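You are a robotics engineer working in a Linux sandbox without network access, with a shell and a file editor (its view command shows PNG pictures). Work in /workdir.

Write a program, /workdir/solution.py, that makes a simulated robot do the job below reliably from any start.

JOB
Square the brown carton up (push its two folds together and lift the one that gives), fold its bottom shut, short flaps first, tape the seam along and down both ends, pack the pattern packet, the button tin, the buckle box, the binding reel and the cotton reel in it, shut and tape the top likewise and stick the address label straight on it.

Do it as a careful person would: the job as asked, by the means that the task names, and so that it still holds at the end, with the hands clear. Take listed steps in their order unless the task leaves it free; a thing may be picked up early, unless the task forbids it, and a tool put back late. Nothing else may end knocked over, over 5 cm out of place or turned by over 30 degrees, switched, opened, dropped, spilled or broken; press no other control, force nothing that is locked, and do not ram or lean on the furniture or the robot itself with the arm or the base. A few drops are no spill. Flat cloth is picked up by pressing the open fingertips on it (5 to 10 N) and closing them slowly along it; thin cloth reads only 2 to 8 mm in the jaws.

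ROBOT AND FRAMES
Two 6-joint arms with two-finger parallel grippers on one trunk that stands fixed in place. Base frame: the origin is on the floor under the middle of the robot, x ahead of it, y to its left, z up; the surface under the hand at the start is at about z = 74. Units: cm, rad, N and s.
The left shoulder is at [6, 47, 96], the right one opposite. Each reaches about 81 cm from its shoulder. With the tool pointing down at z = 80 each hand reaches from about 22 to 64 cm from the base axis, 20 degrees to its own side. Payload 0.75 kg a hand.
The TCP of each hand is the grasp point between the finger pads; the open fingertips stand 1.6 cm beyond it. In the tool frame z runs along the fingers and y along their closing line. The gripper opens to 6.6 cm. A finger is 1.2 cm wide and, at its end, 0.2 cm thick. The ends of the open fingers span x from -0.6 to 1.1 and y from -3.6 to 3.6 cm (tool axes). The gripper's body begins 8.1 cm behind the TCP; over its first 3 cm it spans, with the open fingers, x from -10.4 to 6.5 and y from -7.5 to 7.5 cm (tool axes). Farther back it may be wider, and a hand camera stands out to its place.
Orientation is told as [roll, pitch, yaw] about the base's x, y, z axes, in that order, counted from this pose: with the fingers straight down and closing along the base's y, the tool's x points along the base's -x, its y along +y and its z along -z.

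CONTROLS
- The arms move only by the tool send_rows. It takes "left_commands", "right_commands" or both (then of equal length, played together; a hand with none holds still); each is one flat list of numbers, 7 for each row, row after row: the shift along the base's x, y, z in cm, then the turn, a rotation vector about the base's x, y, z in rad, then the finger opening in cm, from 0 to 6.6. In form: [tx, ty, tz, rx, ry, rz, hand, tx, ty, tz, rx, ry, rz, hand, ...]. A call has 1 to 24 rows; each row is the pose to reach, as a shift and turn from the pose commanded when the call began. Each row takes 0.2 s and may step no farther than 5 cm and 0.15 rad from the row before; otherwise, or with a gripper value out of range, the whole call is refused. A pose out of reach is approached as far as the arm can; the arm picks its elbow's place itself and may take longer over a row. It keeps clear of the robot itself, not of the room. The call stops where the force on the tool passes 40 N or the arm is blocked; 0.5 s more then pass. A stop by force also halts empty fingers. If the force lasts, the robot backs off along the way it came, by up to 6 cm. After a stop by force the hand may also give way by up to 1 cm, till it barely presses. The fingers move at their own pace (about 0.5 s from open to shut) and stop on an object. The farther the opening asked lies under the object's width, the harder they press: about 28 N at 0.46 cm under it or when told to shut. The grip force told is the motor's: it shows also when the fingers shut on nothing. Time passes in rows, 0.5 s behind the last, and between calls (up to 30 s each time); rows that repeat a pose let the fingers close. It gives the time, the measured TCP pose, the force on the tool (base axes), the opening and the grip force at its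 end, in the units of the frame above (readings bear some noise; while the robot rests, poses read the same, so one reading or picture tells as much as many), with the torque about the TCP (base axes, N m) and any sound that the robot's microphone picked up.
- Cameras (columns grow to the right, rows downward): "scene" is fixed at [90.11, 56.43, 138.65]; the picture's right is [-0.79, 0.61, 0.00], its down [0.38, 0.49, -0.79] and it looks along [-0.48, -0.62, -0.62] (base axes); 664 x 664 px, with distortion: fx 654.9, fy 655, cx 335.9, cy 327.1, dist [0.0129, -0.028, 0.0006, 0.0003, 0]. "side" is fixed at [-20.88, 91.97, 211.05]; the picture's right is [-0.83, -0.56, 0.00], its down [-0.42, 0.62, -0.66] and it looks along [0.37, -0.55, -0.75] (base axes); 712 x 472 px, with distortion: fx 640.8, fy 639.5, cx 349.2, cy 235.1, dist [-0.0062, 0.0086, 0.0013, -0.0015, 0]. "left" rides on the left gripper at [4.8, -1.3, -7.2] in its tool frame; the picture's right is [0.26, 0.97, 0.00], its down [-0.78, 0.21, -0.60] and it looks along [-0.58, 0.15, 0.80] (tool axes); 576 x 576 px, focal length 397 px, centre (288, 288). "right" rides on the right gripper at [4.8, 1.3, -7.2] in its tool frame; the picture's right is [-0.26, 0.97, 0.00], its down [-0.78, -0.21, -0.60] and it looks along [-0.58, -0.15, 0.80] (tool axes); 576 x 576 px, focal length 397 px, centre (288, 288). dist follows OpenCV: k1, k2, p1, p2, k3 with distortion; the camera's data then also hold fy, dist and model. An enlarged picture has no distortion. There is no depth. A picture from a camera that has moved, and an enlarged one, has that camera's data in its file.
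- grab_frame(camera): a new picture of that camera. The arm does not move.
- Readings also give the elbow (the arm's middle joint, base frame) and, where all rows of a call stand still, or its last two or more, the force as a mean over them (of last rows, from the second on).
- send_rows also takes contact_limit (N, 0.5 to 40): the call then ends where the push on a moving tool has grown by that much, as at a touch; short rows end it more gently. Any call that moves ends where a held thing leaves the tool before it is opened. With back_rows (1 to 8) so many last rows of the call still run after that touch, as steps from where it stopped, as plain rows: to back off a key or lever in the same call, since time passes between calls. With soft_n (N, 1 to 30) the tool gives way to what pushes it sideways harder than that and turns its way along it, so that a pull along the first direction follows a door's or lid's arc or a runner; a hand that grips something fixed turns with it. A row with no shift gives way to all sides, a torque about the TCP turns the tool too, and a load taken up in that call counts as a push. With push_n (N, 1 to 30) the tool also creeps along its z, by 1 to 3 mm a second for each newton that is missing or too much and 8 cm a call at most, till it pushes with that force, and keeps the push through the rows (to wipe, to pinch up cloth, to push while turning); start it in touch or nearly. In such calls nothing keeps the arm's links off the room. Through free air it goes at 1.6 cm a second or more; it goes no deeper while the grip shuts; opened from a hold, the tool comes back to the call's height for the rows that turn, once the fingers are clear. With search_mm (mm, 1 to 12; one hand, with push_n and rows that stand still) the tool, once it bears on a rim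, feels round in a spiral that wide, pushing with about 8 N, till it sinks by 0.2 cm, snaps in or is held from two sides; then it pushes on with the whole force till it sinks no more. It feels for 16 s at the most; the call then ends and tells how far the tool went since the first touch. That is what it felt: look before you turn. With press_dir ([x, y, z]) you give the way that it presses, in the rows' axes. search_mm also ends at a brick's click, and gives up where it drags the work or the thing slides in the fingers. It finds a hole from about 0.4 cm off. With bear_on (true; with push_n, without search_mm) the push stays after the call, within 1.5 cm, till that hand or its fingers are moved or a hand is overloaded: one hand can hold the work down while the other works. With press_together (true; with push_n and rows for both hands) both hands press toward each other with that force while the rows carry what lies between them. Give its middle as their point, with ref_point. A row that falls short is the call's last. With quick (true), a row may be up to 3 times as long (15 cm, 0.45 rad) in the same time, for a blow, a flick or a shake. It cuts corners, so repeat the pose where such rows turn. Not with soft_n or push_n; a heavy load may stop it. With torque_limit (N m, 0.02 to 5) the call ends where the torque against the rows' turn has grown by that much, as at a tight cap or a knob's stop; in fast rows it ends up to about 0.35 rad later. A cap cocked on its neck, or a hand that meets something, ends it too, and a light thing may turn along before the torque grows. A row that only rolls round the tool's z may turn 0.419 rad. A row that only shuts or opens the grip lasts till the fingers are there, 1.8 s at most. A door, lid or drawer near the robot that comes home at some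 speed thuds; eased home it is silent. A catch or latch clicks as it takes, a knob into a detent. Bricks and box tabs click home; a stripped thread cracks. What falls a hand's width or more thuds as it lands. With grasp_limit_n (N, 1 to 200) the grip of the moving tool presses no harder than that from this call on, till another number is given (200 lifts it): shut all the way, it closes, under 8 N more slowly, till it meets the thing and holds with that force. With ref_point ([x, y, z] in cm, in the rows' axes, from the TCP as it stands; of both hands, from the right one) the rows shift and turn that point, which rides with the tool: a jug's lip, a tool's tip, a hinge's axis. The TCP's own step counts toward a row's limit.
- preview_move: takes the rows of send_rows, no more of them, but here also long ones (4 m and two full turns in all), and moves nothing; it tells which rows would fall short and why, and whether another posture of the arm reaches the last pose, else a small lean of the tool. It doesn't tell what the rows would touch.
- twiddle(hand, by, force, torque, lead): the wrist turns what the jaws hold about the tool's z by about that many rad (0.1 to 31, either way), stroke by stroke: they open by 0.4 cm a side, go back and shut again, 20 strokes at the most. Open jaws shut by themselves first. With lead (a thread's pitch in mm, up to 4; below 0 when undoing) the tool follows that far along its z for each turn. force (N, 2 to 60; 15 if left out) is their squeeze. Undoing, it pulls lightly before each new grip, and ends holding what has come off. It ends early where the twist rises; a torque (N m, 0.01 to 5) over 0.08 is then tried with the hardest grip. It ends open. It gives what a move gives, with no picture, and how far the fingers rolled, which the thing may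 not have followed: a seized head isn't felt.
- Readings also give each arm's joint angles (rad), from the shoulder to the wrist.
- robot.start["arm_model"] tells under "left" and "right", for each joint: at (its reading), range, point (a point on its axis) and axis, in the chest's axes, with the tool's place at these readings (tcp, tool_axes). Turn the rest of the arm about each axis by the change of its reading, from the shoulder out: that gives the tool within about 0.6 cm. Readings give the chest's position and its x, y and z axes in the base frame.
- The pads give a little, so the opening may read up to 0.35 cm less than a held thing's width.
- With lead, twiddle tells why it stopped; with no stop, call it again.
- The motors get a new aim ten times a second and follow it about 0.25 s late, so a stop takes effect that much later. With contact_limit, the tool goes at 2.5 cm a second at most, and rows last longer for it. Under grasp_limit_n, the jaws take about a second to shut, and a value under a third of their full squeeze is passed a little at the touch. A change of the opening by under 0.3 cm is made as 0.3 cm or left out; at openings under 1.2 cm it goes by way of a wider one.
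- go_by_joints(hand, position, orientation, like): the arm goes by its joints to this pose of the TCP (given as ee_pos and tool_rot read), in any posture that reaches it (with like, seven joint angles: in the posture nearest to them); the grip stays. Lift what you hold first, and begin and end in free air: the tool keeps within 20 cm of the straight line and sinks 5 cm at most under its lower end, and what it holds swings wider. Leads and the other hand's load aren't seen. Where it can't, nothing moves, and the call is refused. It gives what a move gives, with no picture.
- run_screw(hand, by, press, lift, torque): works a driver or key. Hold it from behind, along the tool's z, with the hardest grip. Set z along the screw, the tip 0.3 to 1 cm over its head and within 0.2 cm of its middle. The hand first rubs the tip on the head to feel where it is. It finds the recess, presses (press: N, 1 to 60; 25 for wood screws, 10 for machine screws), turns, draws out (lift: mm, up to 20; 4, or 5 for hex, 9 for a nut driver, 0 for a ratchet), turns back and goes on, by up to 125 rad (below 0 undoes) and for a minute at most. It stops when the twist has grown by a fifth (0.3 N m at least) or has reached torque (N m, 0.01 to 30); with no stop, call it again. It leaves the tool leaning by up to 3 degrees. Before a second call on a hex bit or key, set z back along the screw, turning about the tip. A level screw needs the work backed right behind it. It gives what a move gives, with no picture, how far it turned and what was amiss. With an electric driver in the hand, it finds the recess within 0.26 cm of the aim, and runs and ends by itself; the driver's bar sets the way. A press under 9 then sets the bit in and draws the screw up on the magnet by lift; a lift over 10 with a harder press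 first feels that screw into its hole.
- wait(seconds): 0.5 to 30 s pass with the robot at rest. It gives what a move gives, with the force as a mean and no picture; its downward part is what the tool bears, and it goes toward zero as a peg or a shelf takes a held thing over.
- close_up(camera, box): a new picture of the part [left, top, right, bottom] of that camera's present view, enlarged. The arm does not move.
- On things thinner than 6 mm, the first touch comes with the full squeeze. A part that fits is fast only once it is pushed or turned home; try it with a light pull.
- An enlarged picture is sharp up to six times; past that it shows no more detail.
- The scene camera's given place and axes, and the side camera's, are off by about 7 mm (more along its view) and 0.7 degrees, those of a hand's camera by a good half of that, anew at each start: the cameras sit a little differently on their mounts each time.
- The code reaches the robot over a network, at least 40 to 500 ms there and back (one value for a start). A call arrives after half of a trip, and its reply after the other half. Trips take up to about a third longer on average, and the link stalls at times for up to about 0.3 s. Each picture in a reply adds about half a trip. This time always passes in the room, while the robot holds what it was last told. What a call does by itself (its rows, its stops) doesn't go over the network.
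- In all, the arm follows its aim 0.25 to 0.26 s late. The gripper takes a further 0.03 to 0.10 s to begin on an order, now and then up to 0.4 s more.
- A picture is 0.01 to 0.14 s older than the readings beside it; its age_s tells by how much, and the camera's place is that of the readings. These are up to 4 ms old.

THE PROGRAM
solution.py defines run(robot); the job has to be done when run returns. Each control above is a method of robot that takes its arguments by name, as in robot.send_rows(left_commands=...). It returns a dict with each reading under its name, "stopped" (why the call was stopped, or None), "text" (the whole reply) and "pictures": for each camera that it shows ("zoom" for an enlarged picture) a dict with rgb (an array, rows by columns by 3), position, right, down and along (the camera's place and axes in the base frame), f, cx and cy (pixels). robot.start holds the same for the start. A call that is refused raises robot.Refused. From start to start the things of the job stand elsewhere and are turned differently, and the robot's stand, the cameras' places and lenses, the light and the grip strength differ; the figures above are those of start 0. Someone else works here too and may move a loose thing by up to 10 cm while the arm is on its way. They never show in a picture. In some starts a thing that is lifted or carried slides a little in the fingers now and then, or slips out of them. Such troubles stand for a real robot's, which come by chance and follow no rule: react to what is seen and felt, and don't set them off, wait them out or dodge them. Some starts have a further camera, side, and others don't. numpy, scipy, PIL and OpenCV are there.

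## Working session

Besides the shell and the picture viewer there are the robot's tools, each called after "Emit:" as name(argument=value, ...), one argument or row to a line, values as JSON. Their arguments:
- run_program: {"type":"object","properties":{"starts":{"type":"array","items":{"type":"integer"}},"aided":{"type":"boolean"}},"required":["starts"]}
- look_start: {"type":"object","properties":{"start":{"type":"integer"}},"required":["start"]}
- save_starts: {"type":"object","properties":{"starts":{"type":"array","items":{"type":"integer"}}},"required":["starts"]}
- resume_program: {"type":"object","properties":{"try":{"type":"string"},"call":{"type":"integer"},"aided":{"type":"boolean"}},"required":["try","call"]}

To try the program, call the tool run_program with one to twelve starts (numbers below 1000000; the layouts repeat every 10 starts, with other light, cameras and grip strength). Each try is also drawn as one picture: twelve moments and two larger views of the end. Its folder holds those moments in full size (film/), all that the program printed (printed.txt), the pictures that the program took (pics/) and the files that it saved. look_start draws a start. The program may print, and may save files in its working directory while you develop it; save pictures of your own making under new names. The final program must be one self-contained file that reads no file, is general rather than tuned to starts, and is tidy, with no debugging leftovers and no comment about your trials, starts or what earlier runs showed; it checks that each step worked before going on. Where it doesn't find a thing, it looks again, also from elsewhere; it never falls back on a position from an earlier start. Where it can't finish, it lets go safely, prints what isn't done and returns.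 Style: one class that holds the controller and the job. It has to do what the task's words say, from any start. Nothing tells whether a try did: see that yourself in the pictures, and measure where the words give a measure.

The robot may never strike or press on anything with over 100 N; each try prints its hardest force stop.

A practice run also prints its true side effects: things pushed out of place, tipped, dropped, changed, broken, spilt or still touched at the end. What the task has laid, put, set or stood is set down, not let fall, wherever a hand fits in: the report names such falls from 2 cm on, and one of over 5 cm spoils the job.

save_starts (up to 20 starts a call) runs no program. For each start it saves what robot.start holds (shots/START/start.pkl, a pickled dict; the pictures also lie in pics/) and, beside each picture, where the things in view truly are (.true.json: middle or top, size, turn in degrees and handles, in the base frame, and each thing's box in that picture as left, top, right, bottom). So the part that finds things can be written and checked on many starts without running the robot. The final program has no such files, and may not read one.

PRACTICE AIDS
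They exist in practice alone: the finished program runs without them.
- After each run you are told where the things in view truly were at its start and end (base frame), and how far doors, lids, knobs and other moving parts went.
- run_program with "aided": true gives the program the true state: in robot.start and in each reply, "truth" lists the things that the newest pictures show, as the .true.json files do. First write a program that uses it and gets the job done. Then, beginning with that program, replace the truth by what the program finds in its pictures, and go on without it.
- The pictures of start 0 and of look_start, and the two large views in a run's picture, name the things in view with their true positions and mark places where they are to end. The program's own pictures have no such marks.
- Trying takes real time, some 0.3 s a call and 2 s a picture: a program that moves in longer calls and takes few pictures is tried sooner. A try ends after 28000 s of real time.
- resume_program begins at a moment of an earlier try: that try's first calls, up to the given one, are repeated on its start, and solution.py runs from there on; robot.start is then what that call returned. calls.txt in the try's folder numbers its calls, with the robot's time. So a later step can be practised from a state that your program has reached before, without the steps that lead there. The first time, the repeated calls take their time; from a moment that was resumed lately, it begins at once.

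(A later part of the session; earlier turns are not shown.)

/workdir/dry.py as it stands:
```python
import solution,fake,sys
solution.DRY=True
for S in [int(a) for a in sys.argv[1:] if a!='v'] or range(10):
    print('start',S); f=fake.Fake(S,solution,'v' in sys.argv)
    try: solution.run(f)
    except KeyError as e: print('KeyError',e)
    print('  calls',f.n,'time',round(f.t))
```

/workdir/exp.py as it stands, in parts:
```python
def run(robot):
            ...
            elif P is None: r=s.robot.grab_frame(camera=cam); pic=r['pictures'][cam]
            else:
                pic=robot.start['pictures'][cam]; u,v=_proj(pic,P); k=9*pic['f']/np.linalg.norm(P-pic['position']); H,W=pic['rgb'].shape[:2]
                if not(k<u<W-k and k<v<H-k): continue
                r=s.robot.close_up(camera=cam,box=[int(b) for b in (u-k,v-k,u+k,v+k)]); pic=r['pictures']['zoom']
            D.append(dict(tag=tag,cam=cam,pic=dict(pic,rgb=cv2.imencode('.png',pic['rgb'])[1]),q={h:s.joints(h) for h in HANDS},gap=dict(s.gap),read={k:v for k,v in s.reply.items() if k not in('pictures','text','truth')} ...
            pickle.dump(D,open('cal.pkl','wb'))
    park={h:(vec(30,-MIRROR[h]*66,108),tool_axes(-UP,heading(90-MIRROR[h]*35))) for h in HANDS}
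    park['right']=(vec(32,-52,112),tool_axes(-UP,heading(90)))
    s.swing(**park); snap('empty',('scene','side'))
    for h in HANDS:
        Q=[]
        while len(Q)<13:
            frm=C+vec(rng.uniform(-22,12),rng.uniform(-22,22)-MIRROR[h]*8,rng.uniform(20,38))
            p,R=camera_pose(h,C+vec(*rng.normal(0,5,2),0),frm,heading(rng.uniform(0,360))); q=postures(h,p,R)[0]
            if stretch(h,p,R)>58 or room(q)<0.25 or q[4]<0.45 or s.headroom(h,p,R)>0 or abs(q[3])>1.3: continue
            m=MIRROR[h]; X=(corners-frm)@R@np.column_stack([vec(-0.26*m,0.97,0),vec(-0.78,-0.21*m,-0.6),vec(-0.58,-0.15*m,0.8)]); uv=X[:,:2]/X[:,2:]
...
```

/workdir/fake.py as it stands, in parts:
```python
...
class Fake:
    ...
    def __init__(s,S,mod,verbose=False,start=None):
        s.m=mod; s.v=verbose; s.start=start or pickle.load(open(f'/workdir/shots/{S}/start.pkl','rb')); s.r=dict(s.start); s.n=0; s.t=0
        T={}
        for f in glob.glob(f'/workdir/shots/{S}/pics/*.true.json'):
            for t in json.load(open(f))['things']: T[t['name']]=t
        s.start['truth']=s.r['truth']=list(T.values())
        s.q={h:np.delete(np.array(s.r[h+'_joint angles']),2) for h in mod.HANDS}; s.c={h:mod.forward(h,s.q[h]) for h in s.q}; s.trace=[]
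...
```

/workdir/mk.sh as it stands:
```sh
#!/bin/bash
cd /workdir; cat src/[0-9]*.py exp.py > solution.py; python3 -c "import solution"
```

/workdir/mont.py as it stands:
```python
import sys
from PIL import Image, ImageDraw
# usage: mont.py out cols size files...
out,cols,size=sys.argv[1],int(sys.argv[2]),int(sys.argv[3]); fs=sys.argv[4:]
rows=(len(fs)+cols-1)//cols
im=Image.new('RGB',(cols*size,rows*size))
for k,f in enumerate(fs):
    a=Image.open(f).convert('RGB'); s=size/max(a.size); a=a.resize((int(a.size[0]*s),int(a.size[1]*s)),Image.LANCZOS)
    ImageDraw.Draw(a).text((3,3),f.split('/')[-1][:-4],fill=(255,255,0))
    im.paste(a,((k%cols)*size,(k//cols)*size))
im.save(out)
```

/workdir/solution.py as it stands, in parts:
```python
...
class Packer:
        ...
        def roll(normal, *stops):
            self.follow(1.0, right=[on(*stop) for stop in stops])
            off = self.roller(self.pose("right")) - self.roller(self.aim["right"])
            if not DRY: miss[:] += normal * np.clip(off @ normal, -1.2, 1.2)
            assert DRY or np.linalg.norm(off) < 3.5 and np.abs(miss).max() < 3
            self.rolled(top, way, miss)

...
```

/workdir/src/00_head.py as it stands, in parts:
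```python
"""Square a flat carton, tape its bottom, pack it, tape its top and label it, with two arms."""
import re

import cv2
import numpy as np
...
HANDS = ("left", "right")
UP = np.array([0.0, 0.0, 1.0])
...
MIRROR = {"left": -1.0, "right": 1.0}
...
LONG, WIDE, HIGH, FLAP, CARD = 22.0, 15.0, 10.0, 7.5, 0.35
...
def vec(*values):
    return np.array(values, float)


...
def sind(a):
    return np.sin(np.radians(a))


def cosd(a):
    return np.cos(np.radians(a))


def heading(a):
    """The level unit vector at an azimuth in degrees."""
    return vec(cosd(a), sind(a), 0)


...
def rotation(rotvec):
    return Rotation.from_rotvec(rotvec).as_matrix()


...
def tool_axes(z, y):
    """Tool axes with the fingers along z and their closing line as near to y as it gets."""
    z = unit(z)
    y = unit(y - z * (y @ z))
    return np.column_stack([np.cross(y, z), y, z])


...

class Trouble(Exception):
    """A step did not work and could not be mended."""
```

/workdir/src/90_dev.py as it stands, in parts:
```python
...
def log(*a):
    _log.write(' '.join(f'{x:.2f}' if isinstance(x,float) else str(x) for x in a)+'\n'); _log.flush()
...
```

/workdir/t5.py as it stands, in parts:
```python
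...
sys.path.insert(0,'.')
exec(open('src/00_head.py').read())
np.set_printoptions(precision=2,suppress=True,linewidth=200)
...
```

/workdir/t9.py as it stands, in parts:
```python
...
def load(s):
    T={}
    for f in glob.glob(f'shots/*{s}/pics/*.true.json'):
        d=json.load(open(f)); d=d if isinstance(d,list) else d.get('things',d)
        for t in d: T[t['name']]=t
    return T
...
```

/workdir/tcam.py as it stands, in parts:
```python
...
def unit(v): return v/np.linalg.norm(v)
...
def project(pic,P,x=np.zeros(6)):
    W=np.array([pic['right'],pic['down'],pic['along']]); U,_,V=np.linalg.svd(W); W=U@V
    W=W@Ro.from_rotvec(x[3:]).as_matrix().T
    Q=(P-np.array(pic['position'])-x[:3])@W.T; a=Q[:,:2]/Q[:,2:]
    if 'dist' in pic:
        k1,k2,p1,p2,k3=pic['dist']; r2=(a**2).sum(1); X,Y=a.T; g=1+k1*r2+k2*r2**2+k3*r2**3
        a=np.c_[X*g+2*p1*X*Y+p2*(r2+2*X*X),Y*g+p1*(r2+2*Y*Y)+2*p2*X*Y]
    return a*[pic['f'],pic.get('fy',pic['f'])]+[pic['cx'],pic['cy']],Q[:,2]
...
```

```bash
cd /workdir && python3 - <<'E'
s=open('exp.py').read()
s=s.replace("park['right']=(vec(32,-52,112),tool_axes(-UP,heading(90)))","park={h:(vec(32,-MIRROR[h]*52,108),tool_axes(-UP,heading(90))) for h in HANDS}")
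open('exp.py','w').write(s)
E
./mk.sh; python3 dry.py 15 13 9 0; cp exp.py old/exp059.py
```

```text
start 15
  call 1 run:839  r: w59.4 room0.41 q4 1.58 jump0.11 q=[-0.18, -0.32, 1.87, -0.03, 1.58, -0.18]
  call 28 run:851  r: w55.9 room0.69 q4 0.78 jump0.33 q=[0.91, 0.54, 0.99, 0.47, 1.48, 0.74]
  calls 35 time 95
start 13
  calls 35 time 102
start 9
  calls 34 time 93
start 0
  calls 37 time 102
```

Emit:
run_program(
  starts=[15,13,9,0],
  aided=true,
)

```text
start 15: the program ran to its end; ended at 100 s after 84 calls; force stops 0; side effects: none; picture: runs/059_start15/film.png
truly, at the start (base frame, cm): brown carton middle [37.2, 15.5, 74.2], turned -90.0 degrees; pattern packet middle [43.7, 44.4, 75.9], turned 98.0 degrees; brown carton inside top [32.7, 15.5, 81.8], turned -90.0 degrees; button tin middle [53.2, 40.4, 76.1], turned 94.0 degrees; buckle box middle [52.6, 49.4, 76.0], turned 86.0 degrees; binding reel middle [61.7, 41.0, 76.0], turned 94.0 degrees; cotton reel middle [61.2, 50.0, 77.4], turned 94.0 degrees; address label middle [51.3, -39.7, 82.4], turned -91.0 degrees; brown carton back wall middle [37.1, 0.5, 75.1], turned to 178.0 degrees (shut 90.0, open 0.0); brown carton back bottom flap middle [28.2, 0.5, 75.1], turned to 0.0 degrees (shut 90.0, open 0.0); brown carton back top flap middle [46.0, 0.4, 75.1], turned to 0.0 degrees (shut 90.0, open 0.0); brown carton front bottom flap middle [28.3, 15.5, 74.2], turned to 0.0 degrees (shut 90.0, open 0.0); brown carton left wall middle [37.2, 19.0, 74.8], turned to 2.0 degrees (shut 90.0, open 0.0); brown carton front top flap middle [46.1, 15.4, 74.2], turned to 0.0 degrees (shut 90.0, open 0.0); brown carton left bottom flap middle [28.7, 19.0, 74.8], turned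 to 0.0 degrees (shut 90.0, open 0.0); brown carton left top flap middle [45.7, 18.9, 74.8], turned to 0.0 degrees (shut 90.0, open 0.0)
truly, at the end (base frame, cm): brown carton middle [37.2, 15.5, 74.2], turned -90.0 degrees; pattern packet middle [43.7, 44.4, 75.9], turned 98.0 degrees; brown carton inside top [32.7, 15.5, 81.8], turned -90.0 degrees; button tin middle [53.2, 40.4, 76.1], turned 94.0 degrees; buckle box middle [52.6, 49.4, 76.0], turned 86.0 degrees; binding reel middle [61.7, 41.0, 76.0], turned 94.0 degrees; cotton reel middle [61.2, 50.0, 77.4], turned 94.0 degrees; address label middle [51.3, -39.7, 82.4], turned -91.0 degrees; label feeder middle [53.9, -39.8, 78.6], turned -91.0 degrees; goods board middle [54.5, 45.0, 74.4], turned 94.0 degrees; packing tool board middle [48.8, -32.9, 74.4], turned -91.0 degrees; red tape gun middle [48.6, -26.7, 77.8], turned 9.0 degrees
truly, parts that move: brown carton back wall turns from 90 (shut) to 0 (open) degrees: 178 at the start, 178 to 178 on the way, 178 at the end; brown carton back bottom flap turns from 90 (shut) to 0 (open) degrees: 0 at the start, 0 to 0 on the way, 0 at the end; brown carton back top flap turns from 90 (shut) to 0 (open) degrees: 0 at the start, 0 to 0 on the way, 0 at the end; brown carton front bottom flap turns from 90 (shut) to 0 (open) degrees: 0 at the start, 0 to 0 on the way, 0 at the end; brown carton left wall turns from 90 (shut) to 0 (open) degrees: 2 at the start, 2 to 2 on the way, 2 at the end; brown carton front top flap turns from 90 (shut) to 0 (open) degrees: 0 at the start, 0 to 0 on the way, 0 at the end; brown carton left bottom flap turns from 90 (shut) to 0 (open) degrees: 0 at the start, 0 to 0 on the way, 0 at the end; brown carton left top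 flap turns from 90 (shut) to 0 (open) degrees: 0 at the start, 0 to 0 on the way, 0 at the end

start 13: the program ran to its end; ended at 107 s after 85 calls; force stops 0; side effects: none; picture: runs/059_start13/film.png
truly, at the start (base frame, cm): brown carton middle [43.0, 3.5, 74.2], turned -90.0 degrees; pattern packet middle [67.8, 29.9, 75.9], turned -129.0 degrees; brown carton inside top [38.5, 3.5, 81.8], turned -90.0 degrees; button tin middle [64.1, 39.5, 76.1], turned -133.0 degrees; buckle box middle [58.0, 32.9, 76.0], turned -141.0 degrees; binding reel middle [57.9, 45.4, 76.0], turned -133.0 degrees; cotton reel middle [51.7, 38.8, 77.4], turned -133.0 degrees; address label middle [47.5, -45.8, 82.4], turned -90.0 degrees; brown carton back bottom flap middle [34.1, -11.5, 75.1], turned to 0.0 degrees (shut 90.0, open 0.0); brown carton back wall middle [43.0, -11.5, 75.1], turned to 178.0 degrees (shut 90.0, open 0.0); brown carton front bottom flap middle [34.1, 3.5, 74.2], turned to 0.0 degrees (shut 90.0, open 0.0); brown carton left bottom flap middle [34.5, 7.0, 74.8], turned to 0.0 degrees (shut 90.0, open 0.0); brown carton left wall middle [43.0, 7.0, 74.8], turned to 2.0 degrees (shut 90.0, open 0.0); brown carton back top flap middle [51.9, -11.5, 75.1], turned to 0.0 degrees (shut 90.0, open 0.0); brown carton front top flap middle [51.9, 3.5, 74.2], turned to 0.0 degrees (shut 90.0, open 0.0); brown carton left top flap middle [51.5, 7.0, 74.8], turned to 0.0 degrees (shut 90.0, open 0.0)
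truly, at the end (base frame, cm): brown carton middle [43.0, 3.5, 74.2], turned -90.0 degrees; pattern packet middle [67.8, 29.9, 75.9], turned -129.0 degrees; brown carton inside top [38.5, 3.5, 81.8], turned -90.0 degrees; button tin middle [64.1, 39.5, 76.1], turned -133.0 degrees; buckle box middle [58.0, 32.9, 76.0], turned -141.0 degrees; binding reel middle [57.9, 45.4, 76.0], turned -133.0 degrees; cotton reel middle [51.7, 38.8, 77.4], turned -133.0 degrees; address label middle [47.5, -45.8, 82.4], turned -90.0 degrees; label feeder middle [50.1, -45.8, 78.6], turned -90.0 degrees; packing tool board middle [45.0, -39.0, 74.4], turned -90.0 degrees; red tape gun middle [44.7, -32.8, 77.8], turned 10.0 degrees
truly, parts that move: brown carton back bottom flap turns from 90 (shut) to 0 (open) degrees: 0 at the start, 0 to 0 on the way, 0 at the end; brown carton back wall turns from 90 (shut) to 0 (open) degrees: 178 at the start, 178 to 178 on the way, 178 at the end; brown carton front bottom flap turns from 90 (shut) to 0 (open) degrees: 0 at the start, 0 to 0 on the way, 0 at the end; brown carton left bottom flap turns from 90 (shut) to 0 (open) degrees: 0 at the start, 0 to 0 on the way, 0 at the end; brown carton left wall turns from 90 (shut) to 0 (open) degrees: 2 at the start, 2 to 2 on the way, 2 at the end; brown carton back top flap turns from 90 (shut) to 0 (open) degrees: 0 at the start, 0 to 0 on the way, 0 at the end; brown carton front top flap turns from 90 (shut) to 0 (open) degrees: 0 at the start, 0 to 0 on the way, 0 at the end; brown carton left top flap turns from 90 (shut) to 0 (open) degrees: 0 at the start, 0 to 0 on the way, 0 at the end

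start 9: the program ran to its end; ended at 101 s after 86 calls; force stops 0; side effects: none; picture: runs/059_start9/film.png
truly, at the start (base frame, cm): brown carton middle [39.8, -5.5, 74.2], turned -107.0 degrees; pattern packet middle [45.8, 26.0, 75.9], turned 138.0 degrees; brown carton inside top [35.5, -4.3, 81.8], turned -107.0 degrees; button tin middle [55.5, 29.1, 76.1], turned 134.0 degrees; buckle box middle [49.3, 35.6, 76.0], turned 126.0 degrees; binding reel middle [61.7, 35.1, 76.0], turned 134.0 degrees; cotton reel middle [55.5, 41.6, 77.4], turned 134.0 degrees; address label middle [46.0, -55.2, 82.4], turned -91.0 degrees; goods board middle [53.6, 33.5, 74.4], turned 134.0 degrees; brown carton back bottom flap middle [27.0, -17.3, 75.1], turned to 0.0 degrees (shut 90.0, open 0.0); brown carton front bottom flap middle [31.3, -3.0, 74.2], turned to 0.0 degrees (shut 90.0, open 0.0); brown carton left bottom flap middle [32.7, 0.3, 74.8], turned to 0.0 degrees (shut 90.0, open 0.0); brown carton back wall middle [35.5, -19.9, 75.1], turned to 178.0 degrees (shut 90.0, open 0.0); brown carton left wall middle [40.8, -2.2, 74.8], turned to 2.0 degrees (shut 90.0, open 0.0); brown carton back top flap middle [44.0, -22.4, 75.1], turned to 0.0 degrees (shut 90.0, open 0.0); brown carton left top flap middle [48.9, -4.6, 74.8], turned to 0.0 degrees (shut 90.0, open 0.0)
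truly, at the end (base frame, cm): brown carton middle [39.8, -5.5, 74.2], turned -107.0 degrees; pattern packet middle [45.8, 26.0, 75.9], turned 138.0 degrees; brown carton inside top [35.5, -4.3, 81.8], turned -107.0 degrees; button tin middle [55.5, 29.1, 76.1], turned 134.0 degrees; buckle box middle [49.3, 35.6, 76.0], turned 126.0 degrees; binding reel middle [61.7, 35.1, 76.0], turned 134.0 degrees; cotton reel middle [55.5, 41.6, 77.4], turned 134.0 degrees; address label middle [46.0, -55.2, 82.4], turned -91.0 degrees; label feeder middle [48.6, -55.3, 78.6], turned -91.0 degrees; red tape gun middle [43.4, -42.2, 77.8], turned 9.0 degrees; packing tool board middle [43.6, -48.4, 74.4], turned -91.0 degrees; brown carton right top flap middle [42.6, -25.7, 74.4], turned to -0.0 degrees (shut 90.0, open 0.0); goods board middle [53.6, 33.5, 74.4], turned 134.0 degrees; brown carton right wall middle [34.5, -23.3, 74.4], turned to 2.0 degrees (shut 90.0, open 0.0)
truly, parts that move: brown carton back bottom flap turns from 90 (shut) to 0 (open) degrees: 0 at the start, 0 to 0 on the way, 0 at the end; brown carton front bottom flap turns from 90 (shut) to 0 (open) degrees: 0 at the start, 0 to 0 on the way, 0 at the end; brown carton left bottom flap turns from 90 (shut) to 0 (open) degrees: 0 at the start, 0 to 0 on the way, 0 at the end; brown carton back wall turns from 90 (shut) to 0 (open) degrees: 178 at the start, 178 to 178 on the way, 178 at the end; brown carton left wall turns from 90 (shut) to 0 (open) degrees: 2 at the start, 2 to 2 on the way, 2 at the end; brown carton back top flap turns from 90 (shut) to 0 (open) degrees: 0 at the start, 0 to 0 on the way, 0 at the end; brown carton left top flap turns from 90 (shut) to 0 (open) degrees: 0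 at the start, 0 to 0 on the way, 0 at the end; brown carton front top flap turns from 90 (shut) to 0 (open) degrees: 0 at the start, 0 to 0 on the way, 0 at the end

start 0: the program ran to its end; ended at 107 s after 89 calls; force stops 0; side effects: none; picture: runs/059_start0/film.png
truly, at the start (base frame, cm): brown carton middle [40.7, -2.8, 74.2], turned -97.0 degrees; pattern packet middle [46.2, 17.1, 75.9], turned -180.0 degrees; brown carton inside top [36.2, -2.3, 81.8], turned -97.0 degrees; button tin middle [51.3, 26.0, 76.1], turned 176.0 degrees; buckle box middle [42.3, 26.6, 76.0], turned 168.0 degrees; binding reel middle [51.9, 34.6, 76.0], turned 176.0 degrees; cotton reel middle [42.9, 35.2, 77.4], turned 176.0 degrees; address label middle [48.9, -53.2, 82.4], turned -94.0 degrees; brown carton back bottom flap middle [30.1, -16.7, 75.1], turned to 0.0 degrees (shut 90.0, open 0.0); brown carton back wall middle [39.0, -17.7, 75.1], turned to 178.0 degrees (shut 90.0, open 0.0); brown carton front bottom flap middle [31.8, -1.8, 74.2], turned to 0.0 degrees (shut 90.0, open 0.0); brown carton left bottom flap middle [32.6, 1.6, 74.8], turned to 0.0 degrees (shut 90.0, open 0.0); brown carton left wall middle [41.1, 0.6, 74.8], turned to 2.0 degrees (shut 90.0, open 0.0); goods board middle [46.9, 27.9, 74.4], turned 176.0 degrees; brown carton back top flap middle [47.8, -18.7, 75.1], turned to 0.0 degrees (shut 90.0, open 0.0); brown carton front top flap middle [49.5, -3.9, 74.2], turned to 0.0 degrees (shut 90.0, open 0.0)
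truly, at the end (base frame, cm): brown carton middle [40.7, -2.8, 74.2], turned -97.0 degrees; pattern packet middle [46.2, 17.1, 75.9], turned -180.0 degrees; brown carton inside top [36.2, -2.3, 81.8], turned -97.0 degrees; button tin middle [51.3, 26.0, 76.1], turned 176.0 degrees; buckle box middle [42.3, 26.6, 76.0], turned 168.0 degrees; binding reel middle [51.9, 34.6, 76.0], turned 176.0 degrees; cotton reel middle [42.9, 35.2, 77.4], turned 176.0 degrees; address label middle [48.9, -53.2, 82.4], turned -94.0 degrees; label feeder middle [51.5, -53.4, 78.6], turned -94.0 degrees; packing tool board middle [47.0, -46.2, 74.4], turned -94.0 degrees; red tape gun middle [47.1, -40.0, 77.8], turned 6.0 degrees; goods board middle [46.9, 27.9, 74.4], turned 176.0 degrees
truly, parts that move: brown carton back bottom flap turns from 90 (shut) to 0 (open) degrees: 0 at the start, 0 to 0 on the way, 0 at the end; brown carton back wall turns from 90 (shut) to 0 (open) degrees: 178 at the start, 178 to 178 on the way, 178 at the end; brown carton front bottom flap turns from 90 (shut) to 0 (open) degrees: 0 at the start, 0 to 0 on the way, 0 at the end; brown carton left bottom flap turns from 90 (shut) to 0 (open) degrees: 0 at the start, 0 to 0 on the way, 0 at the end; brown carton left wall turns from 90 (shut) to 0 (open) degrees: 2 at the start, 2 to 2 on the way, 2 at the end; brown carton back top flap turns from 90 (shut) to 0 (open) degrees: 0 at the start, 0 to 0 on the way, 0 at the end; brown carton front top flap turns from 90 (shut) to 0 (open) degrees: 0 at the start, 0 to 0 on the way, 0 at the end; brown carton left top flap turns from 90 (shut) to 0 (open) degrees: 0 at the start, 0 to 0 on the way, 0 at the end
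```

```bash
cd /workdir; ls runs | tail -4; ls -la runs/059_start15; python3 mont.py v/m.png 6 300 $(ls runs/059_start15/pics/*_left.png runs/059_start15/pics/*_right.png | grep -v 000_ | awk 'NR%3==0' | head -12) $(ls runs/059_start15/pics/*zoom.png | head -12)
```

```text
059_start0
059_start13
059_start15
059_start9
total 23720
drwxr-xr-x   4 agent agent     4096 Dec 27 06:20 .
drwxr-xr-x 103 agent agent     4096 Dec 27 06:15 ..
-rw-r--r--   1 agent agent 22951437 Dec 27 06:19 cal.pkl
-rw-r--r--   1 agent agent     1682 Jan  1  1970 calls.txt
drwxr-xr-x   2 agent agent     4096 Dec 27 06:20 film
-rw-r--r--   1 agent agent  1015161 Jan  1  1970 film.png
-rw-r--r--   1 agent agent     1929 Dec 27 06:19 log.txt
drwxr-xr-x   2 agent agent     4096 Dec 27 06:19 pics
-rw-r--r--   1 agent agent        0 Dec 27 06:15 printed.txt
-rw-r--r--   1 agent agent   243295 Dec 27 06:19 rec.pkl
-rw-r--r--   1 agent agent    46951 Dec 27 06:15 solution.py
```

View /workdir/v/m.png

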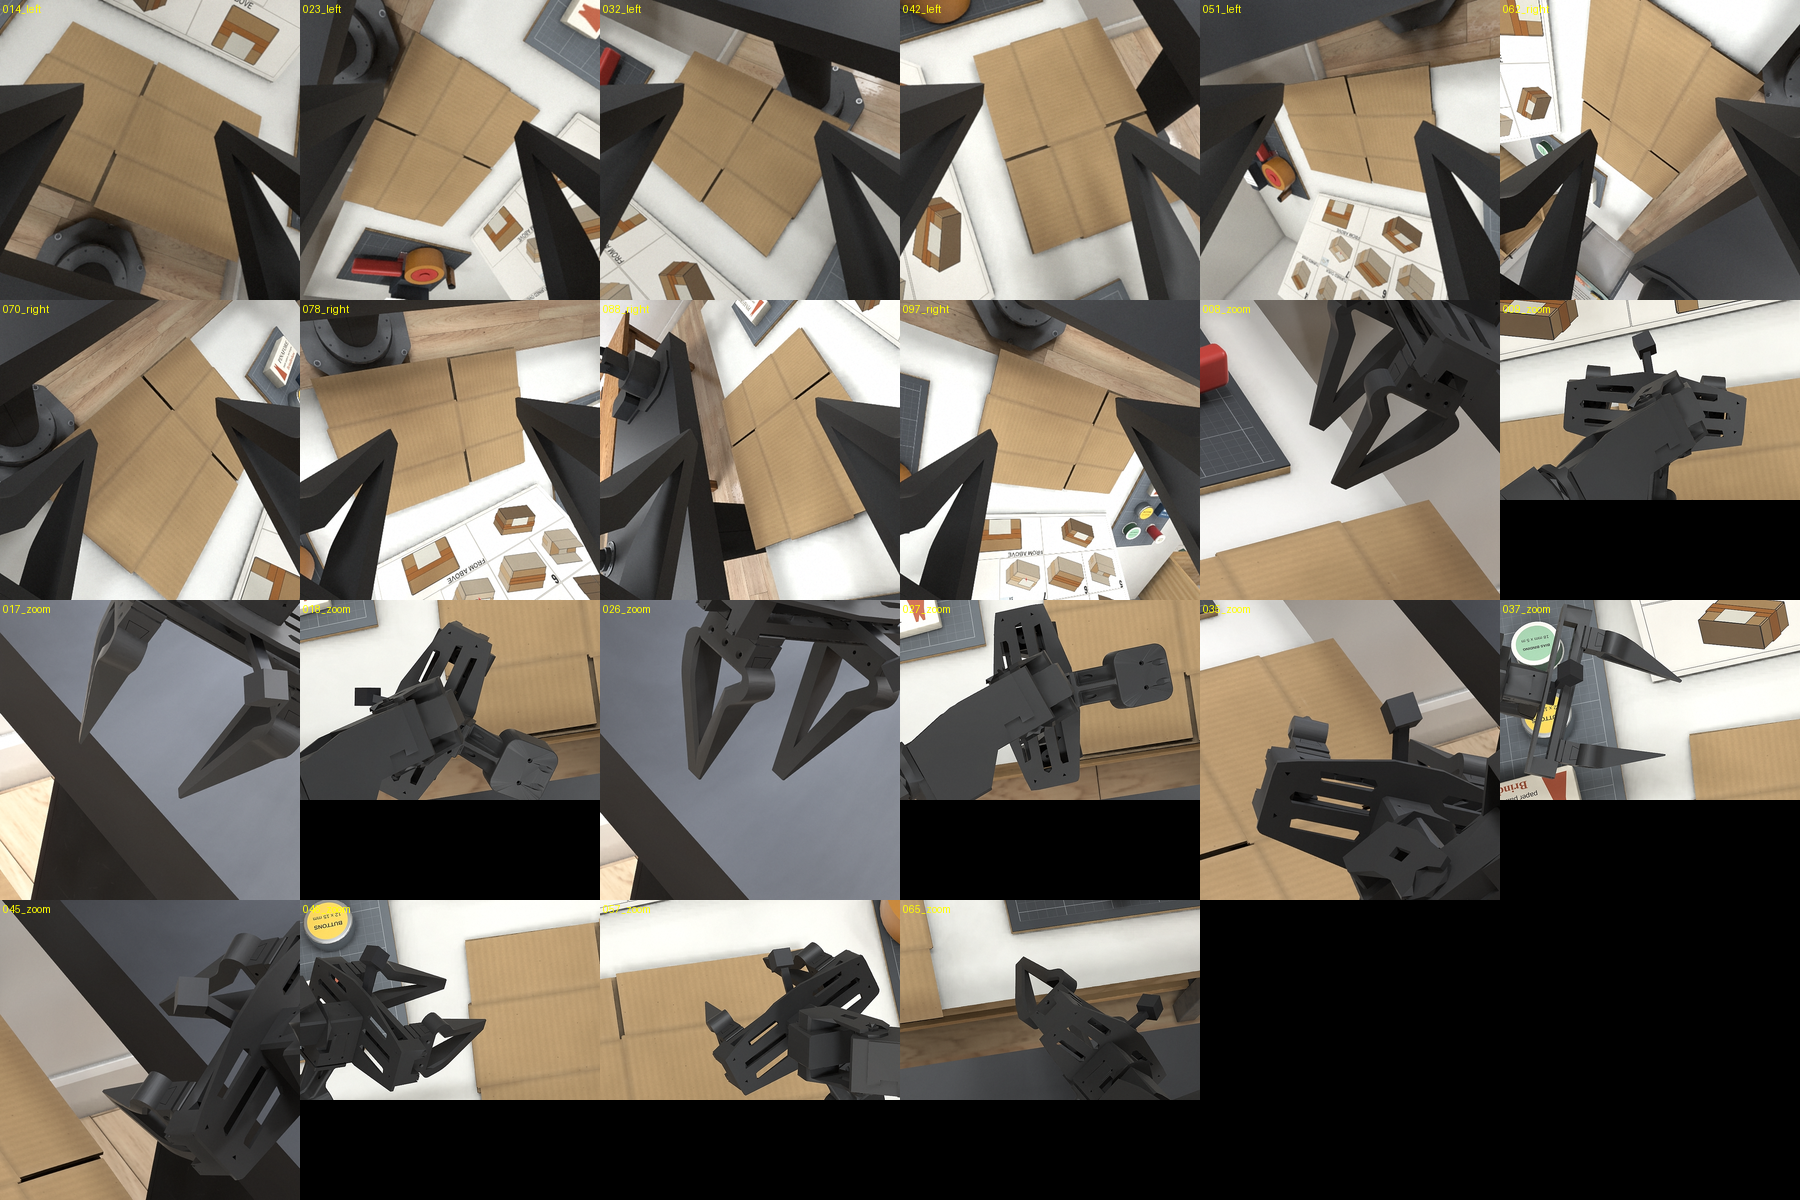

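```bash
cd /workdir && cat > t21.py <<'E'
import pickle,glob,json,cv2,numpy as np,tcam
np.set_printoptions(precision=2,suppress=True,linewidth=200)
def lc(px): px=px.astype(float)+2; return np.c_[np.log(px[:,0]/px[:,1]),np.log(px[:,1]/px[:,2])]
for S in (0,1,2,3,4,5,6,7,8,9,13,15,25,53,73):
    st=pickle.load(open(f'shots/{S}/start.pkl','rb'))
    for c in ('scene','side'):
        pic=st['pictures'][c]; im=cv2.blur(pic['rgb'],(3,3)); T={t['name']:t for t in json.load(open(glob.glob(f'shots/{S}/pics/*{c}.true.json')[0]))['things']}
        def at(P):
            uv=tcam.project(pic,np.array(P,float))[0].round().astype(int); ok=(uv>=0).all(1)&(uv<im.shape[1::-1]).all(1); return im[uv[ok,1],uv[ok,0]]
        g=np.array(np.meshgrid(np.arange(30,65),np.arange(-60,60),[74])).reshape(3,-1).T; px=at(g); l=lc(px); v=px.mean(1)
        tab=(v>np.percentile(v,60))&(np.abs(l).sum(1)<0.45); w=np.median(l[tab],0); W=np.median(v[tab])
        card=(l-w)[(l-w).sum(1)>0.35]; cv=v[(l-w).sum(1)>0.35]
        fl=at(np.array(np.meshgrid(np.arange(-30,40,2),np.arange(-60,90,2),[0])).reshape(3,-1).T); f=lc(fl)-w; k=(f.sum(1)>0.25)&(f[:,0]>0.8*f[:,1])
        print(S,c[:2],'table',w,int(W),'spread',np.percentile((l[tab]-w).sum(1),[2,98]),'card',np.median(card,0),f'{np.median(cv)/W:.2f}','floor',np.median(f[k],0) if k.sum()>20 else '')
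E
python3 t21.py; cat runs/059_start15/pics/008_zoom.json; cat runs/059_start15/pics/000_scene.json
```

```text
0 sc table [0.07 0.07] 175 spread [-0.04  0.08] card [0.21 0.3 ] 0.59 floor [0.53 0.09]
0 si table [0.02 0.03] 193 spread [-0.05  0.21] card [0.19 0.28] 0.67 floor 
1 sc table [0.05 0.12] 188 spread [-0.05  0.13] card [0.19 0.31] 0.65 floor [0.2  0.22]
1 si table [0.04 0.12] 201 spread [-0.08  0.11] card [0.19 0.31] 0.62 floor [0.2  0.22]
2 sc table [0.01 0.07] 198 spread [-0.04  0.12] card [0.19 0.29] 0.63 floor [0.17 0.19]
2 si table [-0.    0.06] 204 spread [-0.03  0.04] card [0.19 0.29] 0.57 floor 
3 sc table [0.01 0.09] 173 spread [-0.03  0.04] card [0.21 0.31] 0.58 floor [0.15 0.15]
3 si table [0.03 0.1 ] 162 spread [-0.03  0.06] card [0.21 0.3 ] 0.61 floor [0.15 0.15]
4 sc table [0.07 0.14] 216 spread [-0.2  0.1] card [0.19 0.31] 0.67 floor 
4 si table [0.08 0.15] 217 spread [-0.11  0.09] card [0.2  0.32] 0.65 floor [0.16 0.17]
5 sc table [0.02 0.03] 224 spread [-0.05  0.07] card [0.2  0.28] 0.60 floor [0.15 0.15]
5 si table [-0.01  0.04] 184 spread [-0.03  0.07] card [0.2  0.28] 0.59 floor [0.2  0.21]
6 sc table [0.   0.08] 183 spread [-0.05  0.13] card [0.2  0.29] 0.63 floor [0.18 0.21]
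6 si table [-0.01  0.07] 183 spread [-0.05  0.16] card [0.2  0.29] 0.67 floor [0.2 0.2]
7 sc table [0.09 0.12] 169 spread [-0.07  0.14] card [0.21 0.3 ] 0.58 floor [0.16 0.19]
7 si table [0.08 0.15] 167 spread [-0.06  0.11] card [0.21 0.3 ] 0.55 floor [0.2  0.22]
8 sc table [0.03 0.05] 191 spread [-0.05  0.08] card [0.19 0.3 ] 0.62 floor [0.2  0.22]
8 si table [0.05 0.08] 199 spread [-0.04  0.05] card [0.2 0.3] 0.59 floor [0.15 0.16]
9 sc table [0.05 0.1 ] 192 spread [-0.06  0.1 ] card [0.2 0.3] 0.59 floor [0.19 0.2 ]
9 si table [0.05 0.1 ] 209 spread [-0.08  0.08] card [0.2 0.3] 0.58 floor [0.17 0.17]
13 sc table [-0.03  0.04] 213 spread [-0.03  0.04] card [0.19 0.31] 0.61 floor [0.15 0.16]
13 si table [0.06 0.11] 177 spread [-0.07  0.07] card [0.19 0.31] 0.61 floor [0.15 0.16]
15 sc table [0.   0.02] 219 spread [-0.03  0.07] card [0.19 0.29] 0.59 floor [0.17 0.16]
15 si table [0.   0.03] 227 spread [-0.04  0.07] card [0.18 0.28] 0.62 floor 
25 sc table [0.05 0.1 ] 204 spread [-0.09  0.08] card [0.19 0.3 ] 0.63 floor 
25 si table [0.03 0.1 ] 205 spread [-0.08  0.06] card [0.2 0.3] 0.60 floor [0.2 0.2]
53 sc table [0.07 0.09] 176 spread [-0.05  0.06] card [0.2  0.29] 0.55 floor [0.5  0.14]
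53 si table [0.04 0.09] 195 spread [-0.05  0.12] card [0.19 0.29] 0.57 floor [0.18 0.2 ]
73 sc table [0.08 0.1 ] 192 spread [-0.07  0.02] card [0.2 0.3] 0.62 floor [0.18 0.15]
73 si table [0.07 0.09] 169 spread [-0.07  0.1 ] card [0.2  0.31] 0.65 floor [0.19 0.18]
{"position": [70.22, 76.34, 149.56], "right": [-0.9176, 0.3975, 0.0], "down": [0.2996, 0.6916, -0.6572], "along": [-0.2612, -0.6031, -0.7537], "f": 3331.9, "cx": 285.5, "cy": 1130.2, "age_s": 0.127}{"position": [70.22, 76.34, 149.56], "right": [-0.9176, 0.3975, 0.0], "down": [0.2996, 0.6916, -0.6572], "along": [-0.2612, -0.6031, -0.7537], "f": 722.2, "cx": 335.9, "cy": 327.1, "fy": 722.3, "dist": [0.0129, -0.028, 0.0006, 0.0003, 0], "model": "radial", "age_s": 0.081}
```

```bash
cd /workdir && python3 - <<'E'
s=open('src/00_head.py').read()
s=s.replace("import re\n","import re\nfrom types import SimpleNamespace\n")
i=s.index('class Trouble')
tail=s[i:]; s=s[:i]
open('src/00_head.py','w').write(s.rstrip()+"\n")
open('src/09_class.py','w').write("\n\n"+tail)
E
cat > src/05_sight.py <<'E'


# -------------------------------------------------------------------- shapes, and fitting them to pictures

CUBE = np.array([(x, y, z) for x in (-0.5, 0.5) for y in (-0.5, 0.5) for z in (-0.5, 0.5)])


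def block(centre, axes, size):
    return centre + CUBE * size @ np.transpose(axes)


def disc(centre, axes, diameter, height):
    ring = [(cosd(a) * diameter / 2, sind(a) * diameter / 2, z * height) for a in range(0, 360, 15) for z in (-0.5, 0.5)]
    return centre + np.array(ring) @ np.transpose(axes)


def carton_plates(centre, along, top, shear=90.0, upper=(0, 0, 0, 0), lower=(0, 0, 0, 0)):
    """The walls and flaps of the carton. Flaps are told by how far they are folded in: front, left, back, right."""
    across = np.cross(top, -along)
    slant = across * sind(shear) - along * cosd(shear)
    plates = []
    for i, (way, length, out) in enumerate([(along, LONG, -slant * WIDE), (slant, WIDE, along * LONG),
                                            (-along, LONG, slant * WIDE), (-slant, WIDE, -along * LONG)]):
        normal, middle = np.cross(top, way), centre + out / 2
        plates.append(block(middle + normal * CARD / 2, np.transpose([way, top, normal]), (length, HIGH, CARD)))
        for end, angle in ((top, upper[i]), (-top, lower[i])):
            flap, face = end * cosd(angle) - normal * sind(angle), normal * cosd(angle) + end * sind(angle)
            hinge = middle + end * (HIGH / 2 - CARD * (i % 2))
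            plates.append(block(hinge + flap * FLAP / 2 + face * CARD / 2, np.transpose([way, flap, face]), (length - SLOT, FLAP, CARD)))
    return plates


def project(view, points):
    local = (np.asarray(points) - view.origin) @ view.axes
    return local[..., :2] / np.maximum(local[..., 2:], 1.0) * view.f + view.centre


def onto(view, pixels, height):
    """Where the rays through pixels meet a level plane."""
    rays = np.insert((np.asarray(pixels, float) - view.centre) / view.f, 2, 1, axis=-1) @ view.axes.T
    return view.origin + rays * (height - view.origin[2]) / rays[..., 2:]


def moved(view, change):
    """The view from a camera that is shifted by change[:3] and turned by change[3:] degrees."""
    return SimpleNamespace(**{**vars(view), "origin": view.origin + change[:3], "axes": rotation(np.radians(change[3:])) @ view.axes})


def outside(view, solids, pixels):
    """How far pixels lie outside the outline of convex solids, in cm at the solids."""
    distance = np.full(len(pixels), np.inf)
    for solid in solids:
        flat = project(view, solid)
        hull = flat[cv2.convexHull(flat.astype(np.float32), returnPoints=False)[:, 0]]
        sides = np.roll(hull, -1, axis=0) - hull
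        normals = sides[:, ::-1] * (1, -1) / (np.hypot(*sides.T)[:, None] + 1e-9)
        distance = np.minimum(distance, (normals @ pixels.T - (normals * hull).sum(axis=1)[:, None]).max(axis=0))
    return distance * np.linalg.norm(np.mean([s[0] for s in solids], axis=0) - view.origin) / view.f


def grown(mask, pixels):
    """A mask widened, or below zero narrowed, by so many pixels."""
    size = 2 * abs(int(pixels)) + 1
    return (cv2.dilate if pixels > 0 else cv2.erode)(mask.astype(np.uint8), np.ones((size, size), np.uint8)) > 0


def cleaned(mask, pixels=1):
    return grown(grown(mask, -pixels), pixels)


def covered(view, solids, margin=0.0):
    """The pixels that solids cover, with a margin in cm."""
    mask = np.zeros(view.light.shape, np.uint8)
    for solid in solids:
        if ((solid - view.origin) @ view.axes[:, 2]).min() > 1:
            cv2.fillConvexPoly(mask, cv2.convexHull(np.clip(project(view, solid), -1e4, 1e4).round().astype(np.int32)), 1)
    return grown(mask, margin * view.f / np.linalg.norm(solids[0][0] - view.origin))


def evidence(view, thing, backdrop, near, count=250):
    """Sample pixels of a thing, of the backdrop and of the border between them; other pixels tell nothing."""
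    def sample(mask, count):
        pixels = np.argwhere(mask & near)[:, ::-1] + 0.5
        return pixels[np.random.default_rng(0).permutation(len(pixels))[:count]]

    inward, outward = (cv2.distanceTransform((~mask).astype(np.uint8), cv2.DIST_L2, 3) for mask in (thing, backdrop))
    border = (inward + outward < 4.5) & (np.abs(inward - outward) < 1.1)
    return sample(border, count), sample(thing, count), sample(backdrop, count)


def misfit(view, solids, samples):
    border, thing, backdrop = np.split(outside(view, solids, np.vstack(samples)), np.cumsum([len(s) for s in samples[:2]]))
    return np.concatenate([border, np.maximum(thing, 0), np.minimum(backdrop, 0)])


def fit(misses, guess, spread, scales=(1.5, 0.5, 0.15)):
    """The values near a guess that make the misses least, with ever less regard for large misses."""
    guess, spread = vec(*guess), vec(*spread)

    def residuals(x, scale):
        miss = misses(guess + x * spread) / scale
        return np.concatenate([miss / np.sqrt(1 + miss ** 2), x])

    x = np.zeros(len(guess))
    for scale in scales:
        x = least_squares(residuals, x, args=(scale,), method="lm", diff_step=1e-5, ftol=2e-3, xtol=1e-3, max_nfev=15 * (len(x) + 1)).x
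    return guess + x * spread


def tones(rgb, white=None):
    """Brightness, redness and yellowness of each pixel, against the white of the table."""
    colour = cv2.GaussianBlur(rgb.astype(np.float32), (0, 0), 0.8) + 2
    light, tint = colour.mean(axis=2), np.log(colour[..., :2] / colour[..., 1:])
    if white is None:
        plain = np.abs(tint).sum(axis=2) < 0.35
        white = np.median(tint[plain & (light >= np.percentile(light[plain], 75))], axis=0)
    return light / np.percentile(light, 97), tint[..., 0] - white[0], tint[..., 1] - white[1], white


def card_masks(view):
    """The pixels that show card, and those that show table, wall or floor."""
    light, red, yellow = view.light, view.red, view.yellow
    card = (red > 0.12) & (yellow > 0.21) & (yellow > 1.25 * red) & (yellow < 0.6) & (light > 0.12)
    bare = (red + yellow < 0.24) & (light > 0.45)
    floor = (red > 0.08) & (red < 0.3) & (yellow < 1.1 * red) & (light > 0.25)
    return cleaned(card), cleaned(bare) | cleaned(floor, 2)
E
sed -i 's/^LONG, WIDE, HIGH, FLAP, CARD = .*/LONG, WIDE, HIGH, FLAP, CARD, SLOT = 22.0, 15.0, 10.1, 7.5, 0.35, 0.5/' src/00_head.py
cat > vis.py <<'E'
from solution import *
import tcam
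def mkview(pic,white=None):
    rgb=pic['rgb']
    if rgb.ndim<3 or rgb.shape[-1]!=3: rgb=cv2.imdecode(rgb,1)
    if 'dist' in pic:
        K=np.array([[pic['f'],0,pic['cx']],[0,pic['fy'],pic['cy']],[0,0,1]]); K2=K.copy(); K2[1,1]=pic['f']; rgb=cv2.undistort(rgb,K,np.array(pic['dist']),None,K2)
    U,_,V=np.linalg.svd(np.column_stack([pic['right'],pic['down'],pic['along']]))
    l,r,y,w=tones(rgb,white)
    return SimpleNamespace(rgb=rgb,origin=vec(*pic['position']),axes=U@V,f=pic['f'],centre=vec(pic['cx'],pic['cy']),light=l,red=r,yellow=y,white=w)
def draw(view,solids,samples=None,masks=None,col=(255,0,255)):
    im=view.rgb.copy()
    if masks is not None:
        im[masks[0]]=im[masks[0]]*0.7+vec(76,0,0); im[masks[1]]=im[masks[1]]*0.7+vec(0,0,76)
    for s in solids: cv2.polylines(im,[cv2.convexHull((np.clip(project(view,s),-1e4,1e4)*8-4).round().astype(np.int32))],True,col,1,cv2.LINE_AA,3)
    if samples is not None:
        for p in samples[0]: cv2.circle(im,(int(p[0]),int(p[1])),1,(0,255,0),-1)
    return im
def sheet(ims,cols,size,fn='v/m.png'):
    rows=-(-len(ims)//cols); M=np.zeros((rows*size,cols*size,3),np.uint8)
    for i,im in enumerate(ims):
        k=size/max(im.shape[:2]); im=cv2.resize(im,None,fx=k,fy=k,interpolation=cv2.INTER_AREA)[:size,:size]
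        M[i//cols*size:i//cols*size+im.shape[0],i%cols*size:i%cols*size+im.shape[1]]=im; cv2.putText(M,str(i),(i%cols*size+3,i//cols*size+14),0,0.5,(0,255,255),1)
    cv2.imwrite(fn,M[...,::-1])
def flat_from_truth(S):
    T={}
    for f in glob.glob(f'shots/{S}/pics/*.true.json'):
        for t in json.load(open(f))['things']: T[t['name']]=t
    a=vec(*T['brown carton']['centre']); b=vec(*T['brown carton back wall']['centre']); al=unit((a-b)*vec(1,1,0)); c=(a+b)/2; c[2]=74.35+7.5*sind(2)
    return c,al,T
import json
E
./mk.sh; cat > t22.py <<'E'
from vis import *
import time
S=int(sys.argv[1]) if len((sys:=__import__('sys')).argv)>1 else 15
D=pickle.load(open(f'runs/059_start{S}/cal.pkl','rb')); c,al,T=flat_from_truth(S)
sol=carton_plates(c,al,np.cross(al,UP),2); ims=[]; out=[]
print([np.round(p.mean(0),2).tolist() for p in sol][:6])
for d in D:
    if d['cam'] in HANDS or d['tag']=='empty':
        v=mkview(d['pic']); m=card_masks(v); t0=time.time()
        ev=evidence(v,*m,covered(v,sol,4),400)
        x=fit(lambda x:misfit(moved(v,x),sol,ev),np.zeros(6),[1,1,1,3,3,3]); e=misfit(moved(v,x),sol,ev)[:len(ev[0])]
        print(d['tag'],d['cam'],x.round(2).tolist(),len(ev[0]),f'{np.median(np.abs(e)):.3f} {np.mean(np.abs(e)<0.2):.2f} {time.time()-t0:.1f}s')
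        ims.append(draw(moved(v,x),sol,ev,m)); out.append((d['tag'],d['cam'],d['q'],v.origin,v.axes,x,d['read']))
pickle.dump(out,open(f'v/cal{S}.pkl','wb'))
sheet(ims[:12],4,440)
E
python3 t22.py 15
```

```text
[[37.2, 15.5, 75.05], [46.0, 15.44, 75.05], [28.4, 15.55, 75.05], [37.22, 19.01, 74.44], [45.67, 18.95, 74.44], [28.77, 19.06, 74.44]]
empty scene [-1.87, -1.09, -0.46, 0.38, -0.52, 0.82] 400 0.047 0.99 0.0s
empty side [0.69, -1.69, 0.73, 0.72, 0.37, -1.01] 400 0.117 0.69 0.0s
left0 left [-1.28, -2.75, 0.68, 2.75, -3.59, -0.22] 400 0.055 0.90 0.1s
left1 left [-0.99, -1.59, 0.91, -0.74, -2.1, -1.53] 400 0.056 0.71 0.1s
left2 left [-0.99, -2.79, 0.39, 0.84, -3.1, -1.73] 400 0.079 0.64 0.1s
left3 left [0.44, -1.52, 1.75, 1.62, -1.51, -0.71] 400 0.065 0.91 0.1s
left4 left [0.56, -0.8, 1.2, 5.55, 0.84, -0.2] 400 0.073 0.81 0.1s
left5 left [0.55, -1.32, 0.91, 3.19, -2.67, 0.45] 400 0.064 0.76 0.1s
left6 left [0.21, -1.53, 1.23, 1.73, -2.92, 0.24] 400 0.072 0.74 0.1s
left7 left [-0.36, -2.12, 0.29, 5.62, -2.96, 0.1] 400 0.053 0.90 0.1s
left8 left [-0.41, -1.22, -0.37, 5.56, 0.13, -0.09] 400 0.061 0.79 0.1s
left9 left [-0.62, -1.37, -0.5, 4.72, 2.09, -1.27] 400 0.042 0.86 0.1s
left10 left [0.08, -2.7, 0.18, 5.82, -1.73, 0.96] 400 0.065 0.95 0.1s
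left11 left [-0.11, -0.85, -1.01, 4.12, 1.29, -0.51] 400 0.056 0.88 0.1s
left12 left [-0.73, -0.88, -0.07, 3.56, 0.99, -0.25] 400 0.039 0.80 0.1s
left13 left [-0.86, -1.76, 0.21, 6.34, -0.13, 0.53] 400 0.051 0.81 0.1s
left14 left [0.82, -0.73, 1.14, 5.36, 1.07, -0.22] 400 0.065 0.81 0.1s
right0 right [0.49, -3.94, -0.17, 5.51, 1.92, -2.68] 400 0.062 0.93 0.1s
right1 right [0.44, -2.76, 0.11, 3.48, 1.6, -2.15] 400 0.051 0.79 0.1s
right2 right [0.63, -2.59, -2.22, 4.23, 1.43, -2.92] 400 0.062 0.96 0.1s
right3 right [0.47, -2.39, -1.08, 3.37, 1.35, -3.92] 400 0.060 0.72 0.1s
right4 right [-0.8, -2.98, -0.79, 4.03, 1.82, -1.62] 400 0.061 0.96 0.0s
right5 right [3.0, -0.4, -1.03, 1.11, 4.55, -3.1] 400 0.072 0.65 0.1s
right6 right [-0.32, -2.82, 0.06, 3.53, 2.79, -1.61] 400 0.054 0.83 0.1s
right7 right [0.36, -2.09, -0.92, 4.04, 3.37, -1.59] 400 0.064 0.79 0.1s
right8 right [-0.19, -3.66, 0.4, 4.78, 2.69, -1.06] 400 0.060 0.97 0.1s
right9 right [0.6, -3.14, 0.96, 5.02, 2.36, -1.23] 400 0.051 0.97 0.1s
right10 right [0.49, -2.74, 1.52, 4.16, 3.62, -1.42] 400 0.055 0.94 0.1s
right11 right [3.33, 1.49, -0.07, -2.4, 5.9, -1.21] 400 0.082 0.65 0.1s
right12 right [0.22, -2.57, 1.69, 4.38, 2.74, -1.38] 400 0.056 0.90 0.1s
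right13 right [-0.15, -3.71, 0.37, 4.87, 2.74, -1.02] 400 0.061 0.97 0.1s
right14 right [-0.33, -3.29, -1.11, 4.53, 2.11, -1.32] 400 0.058 0.96 0.1s
```

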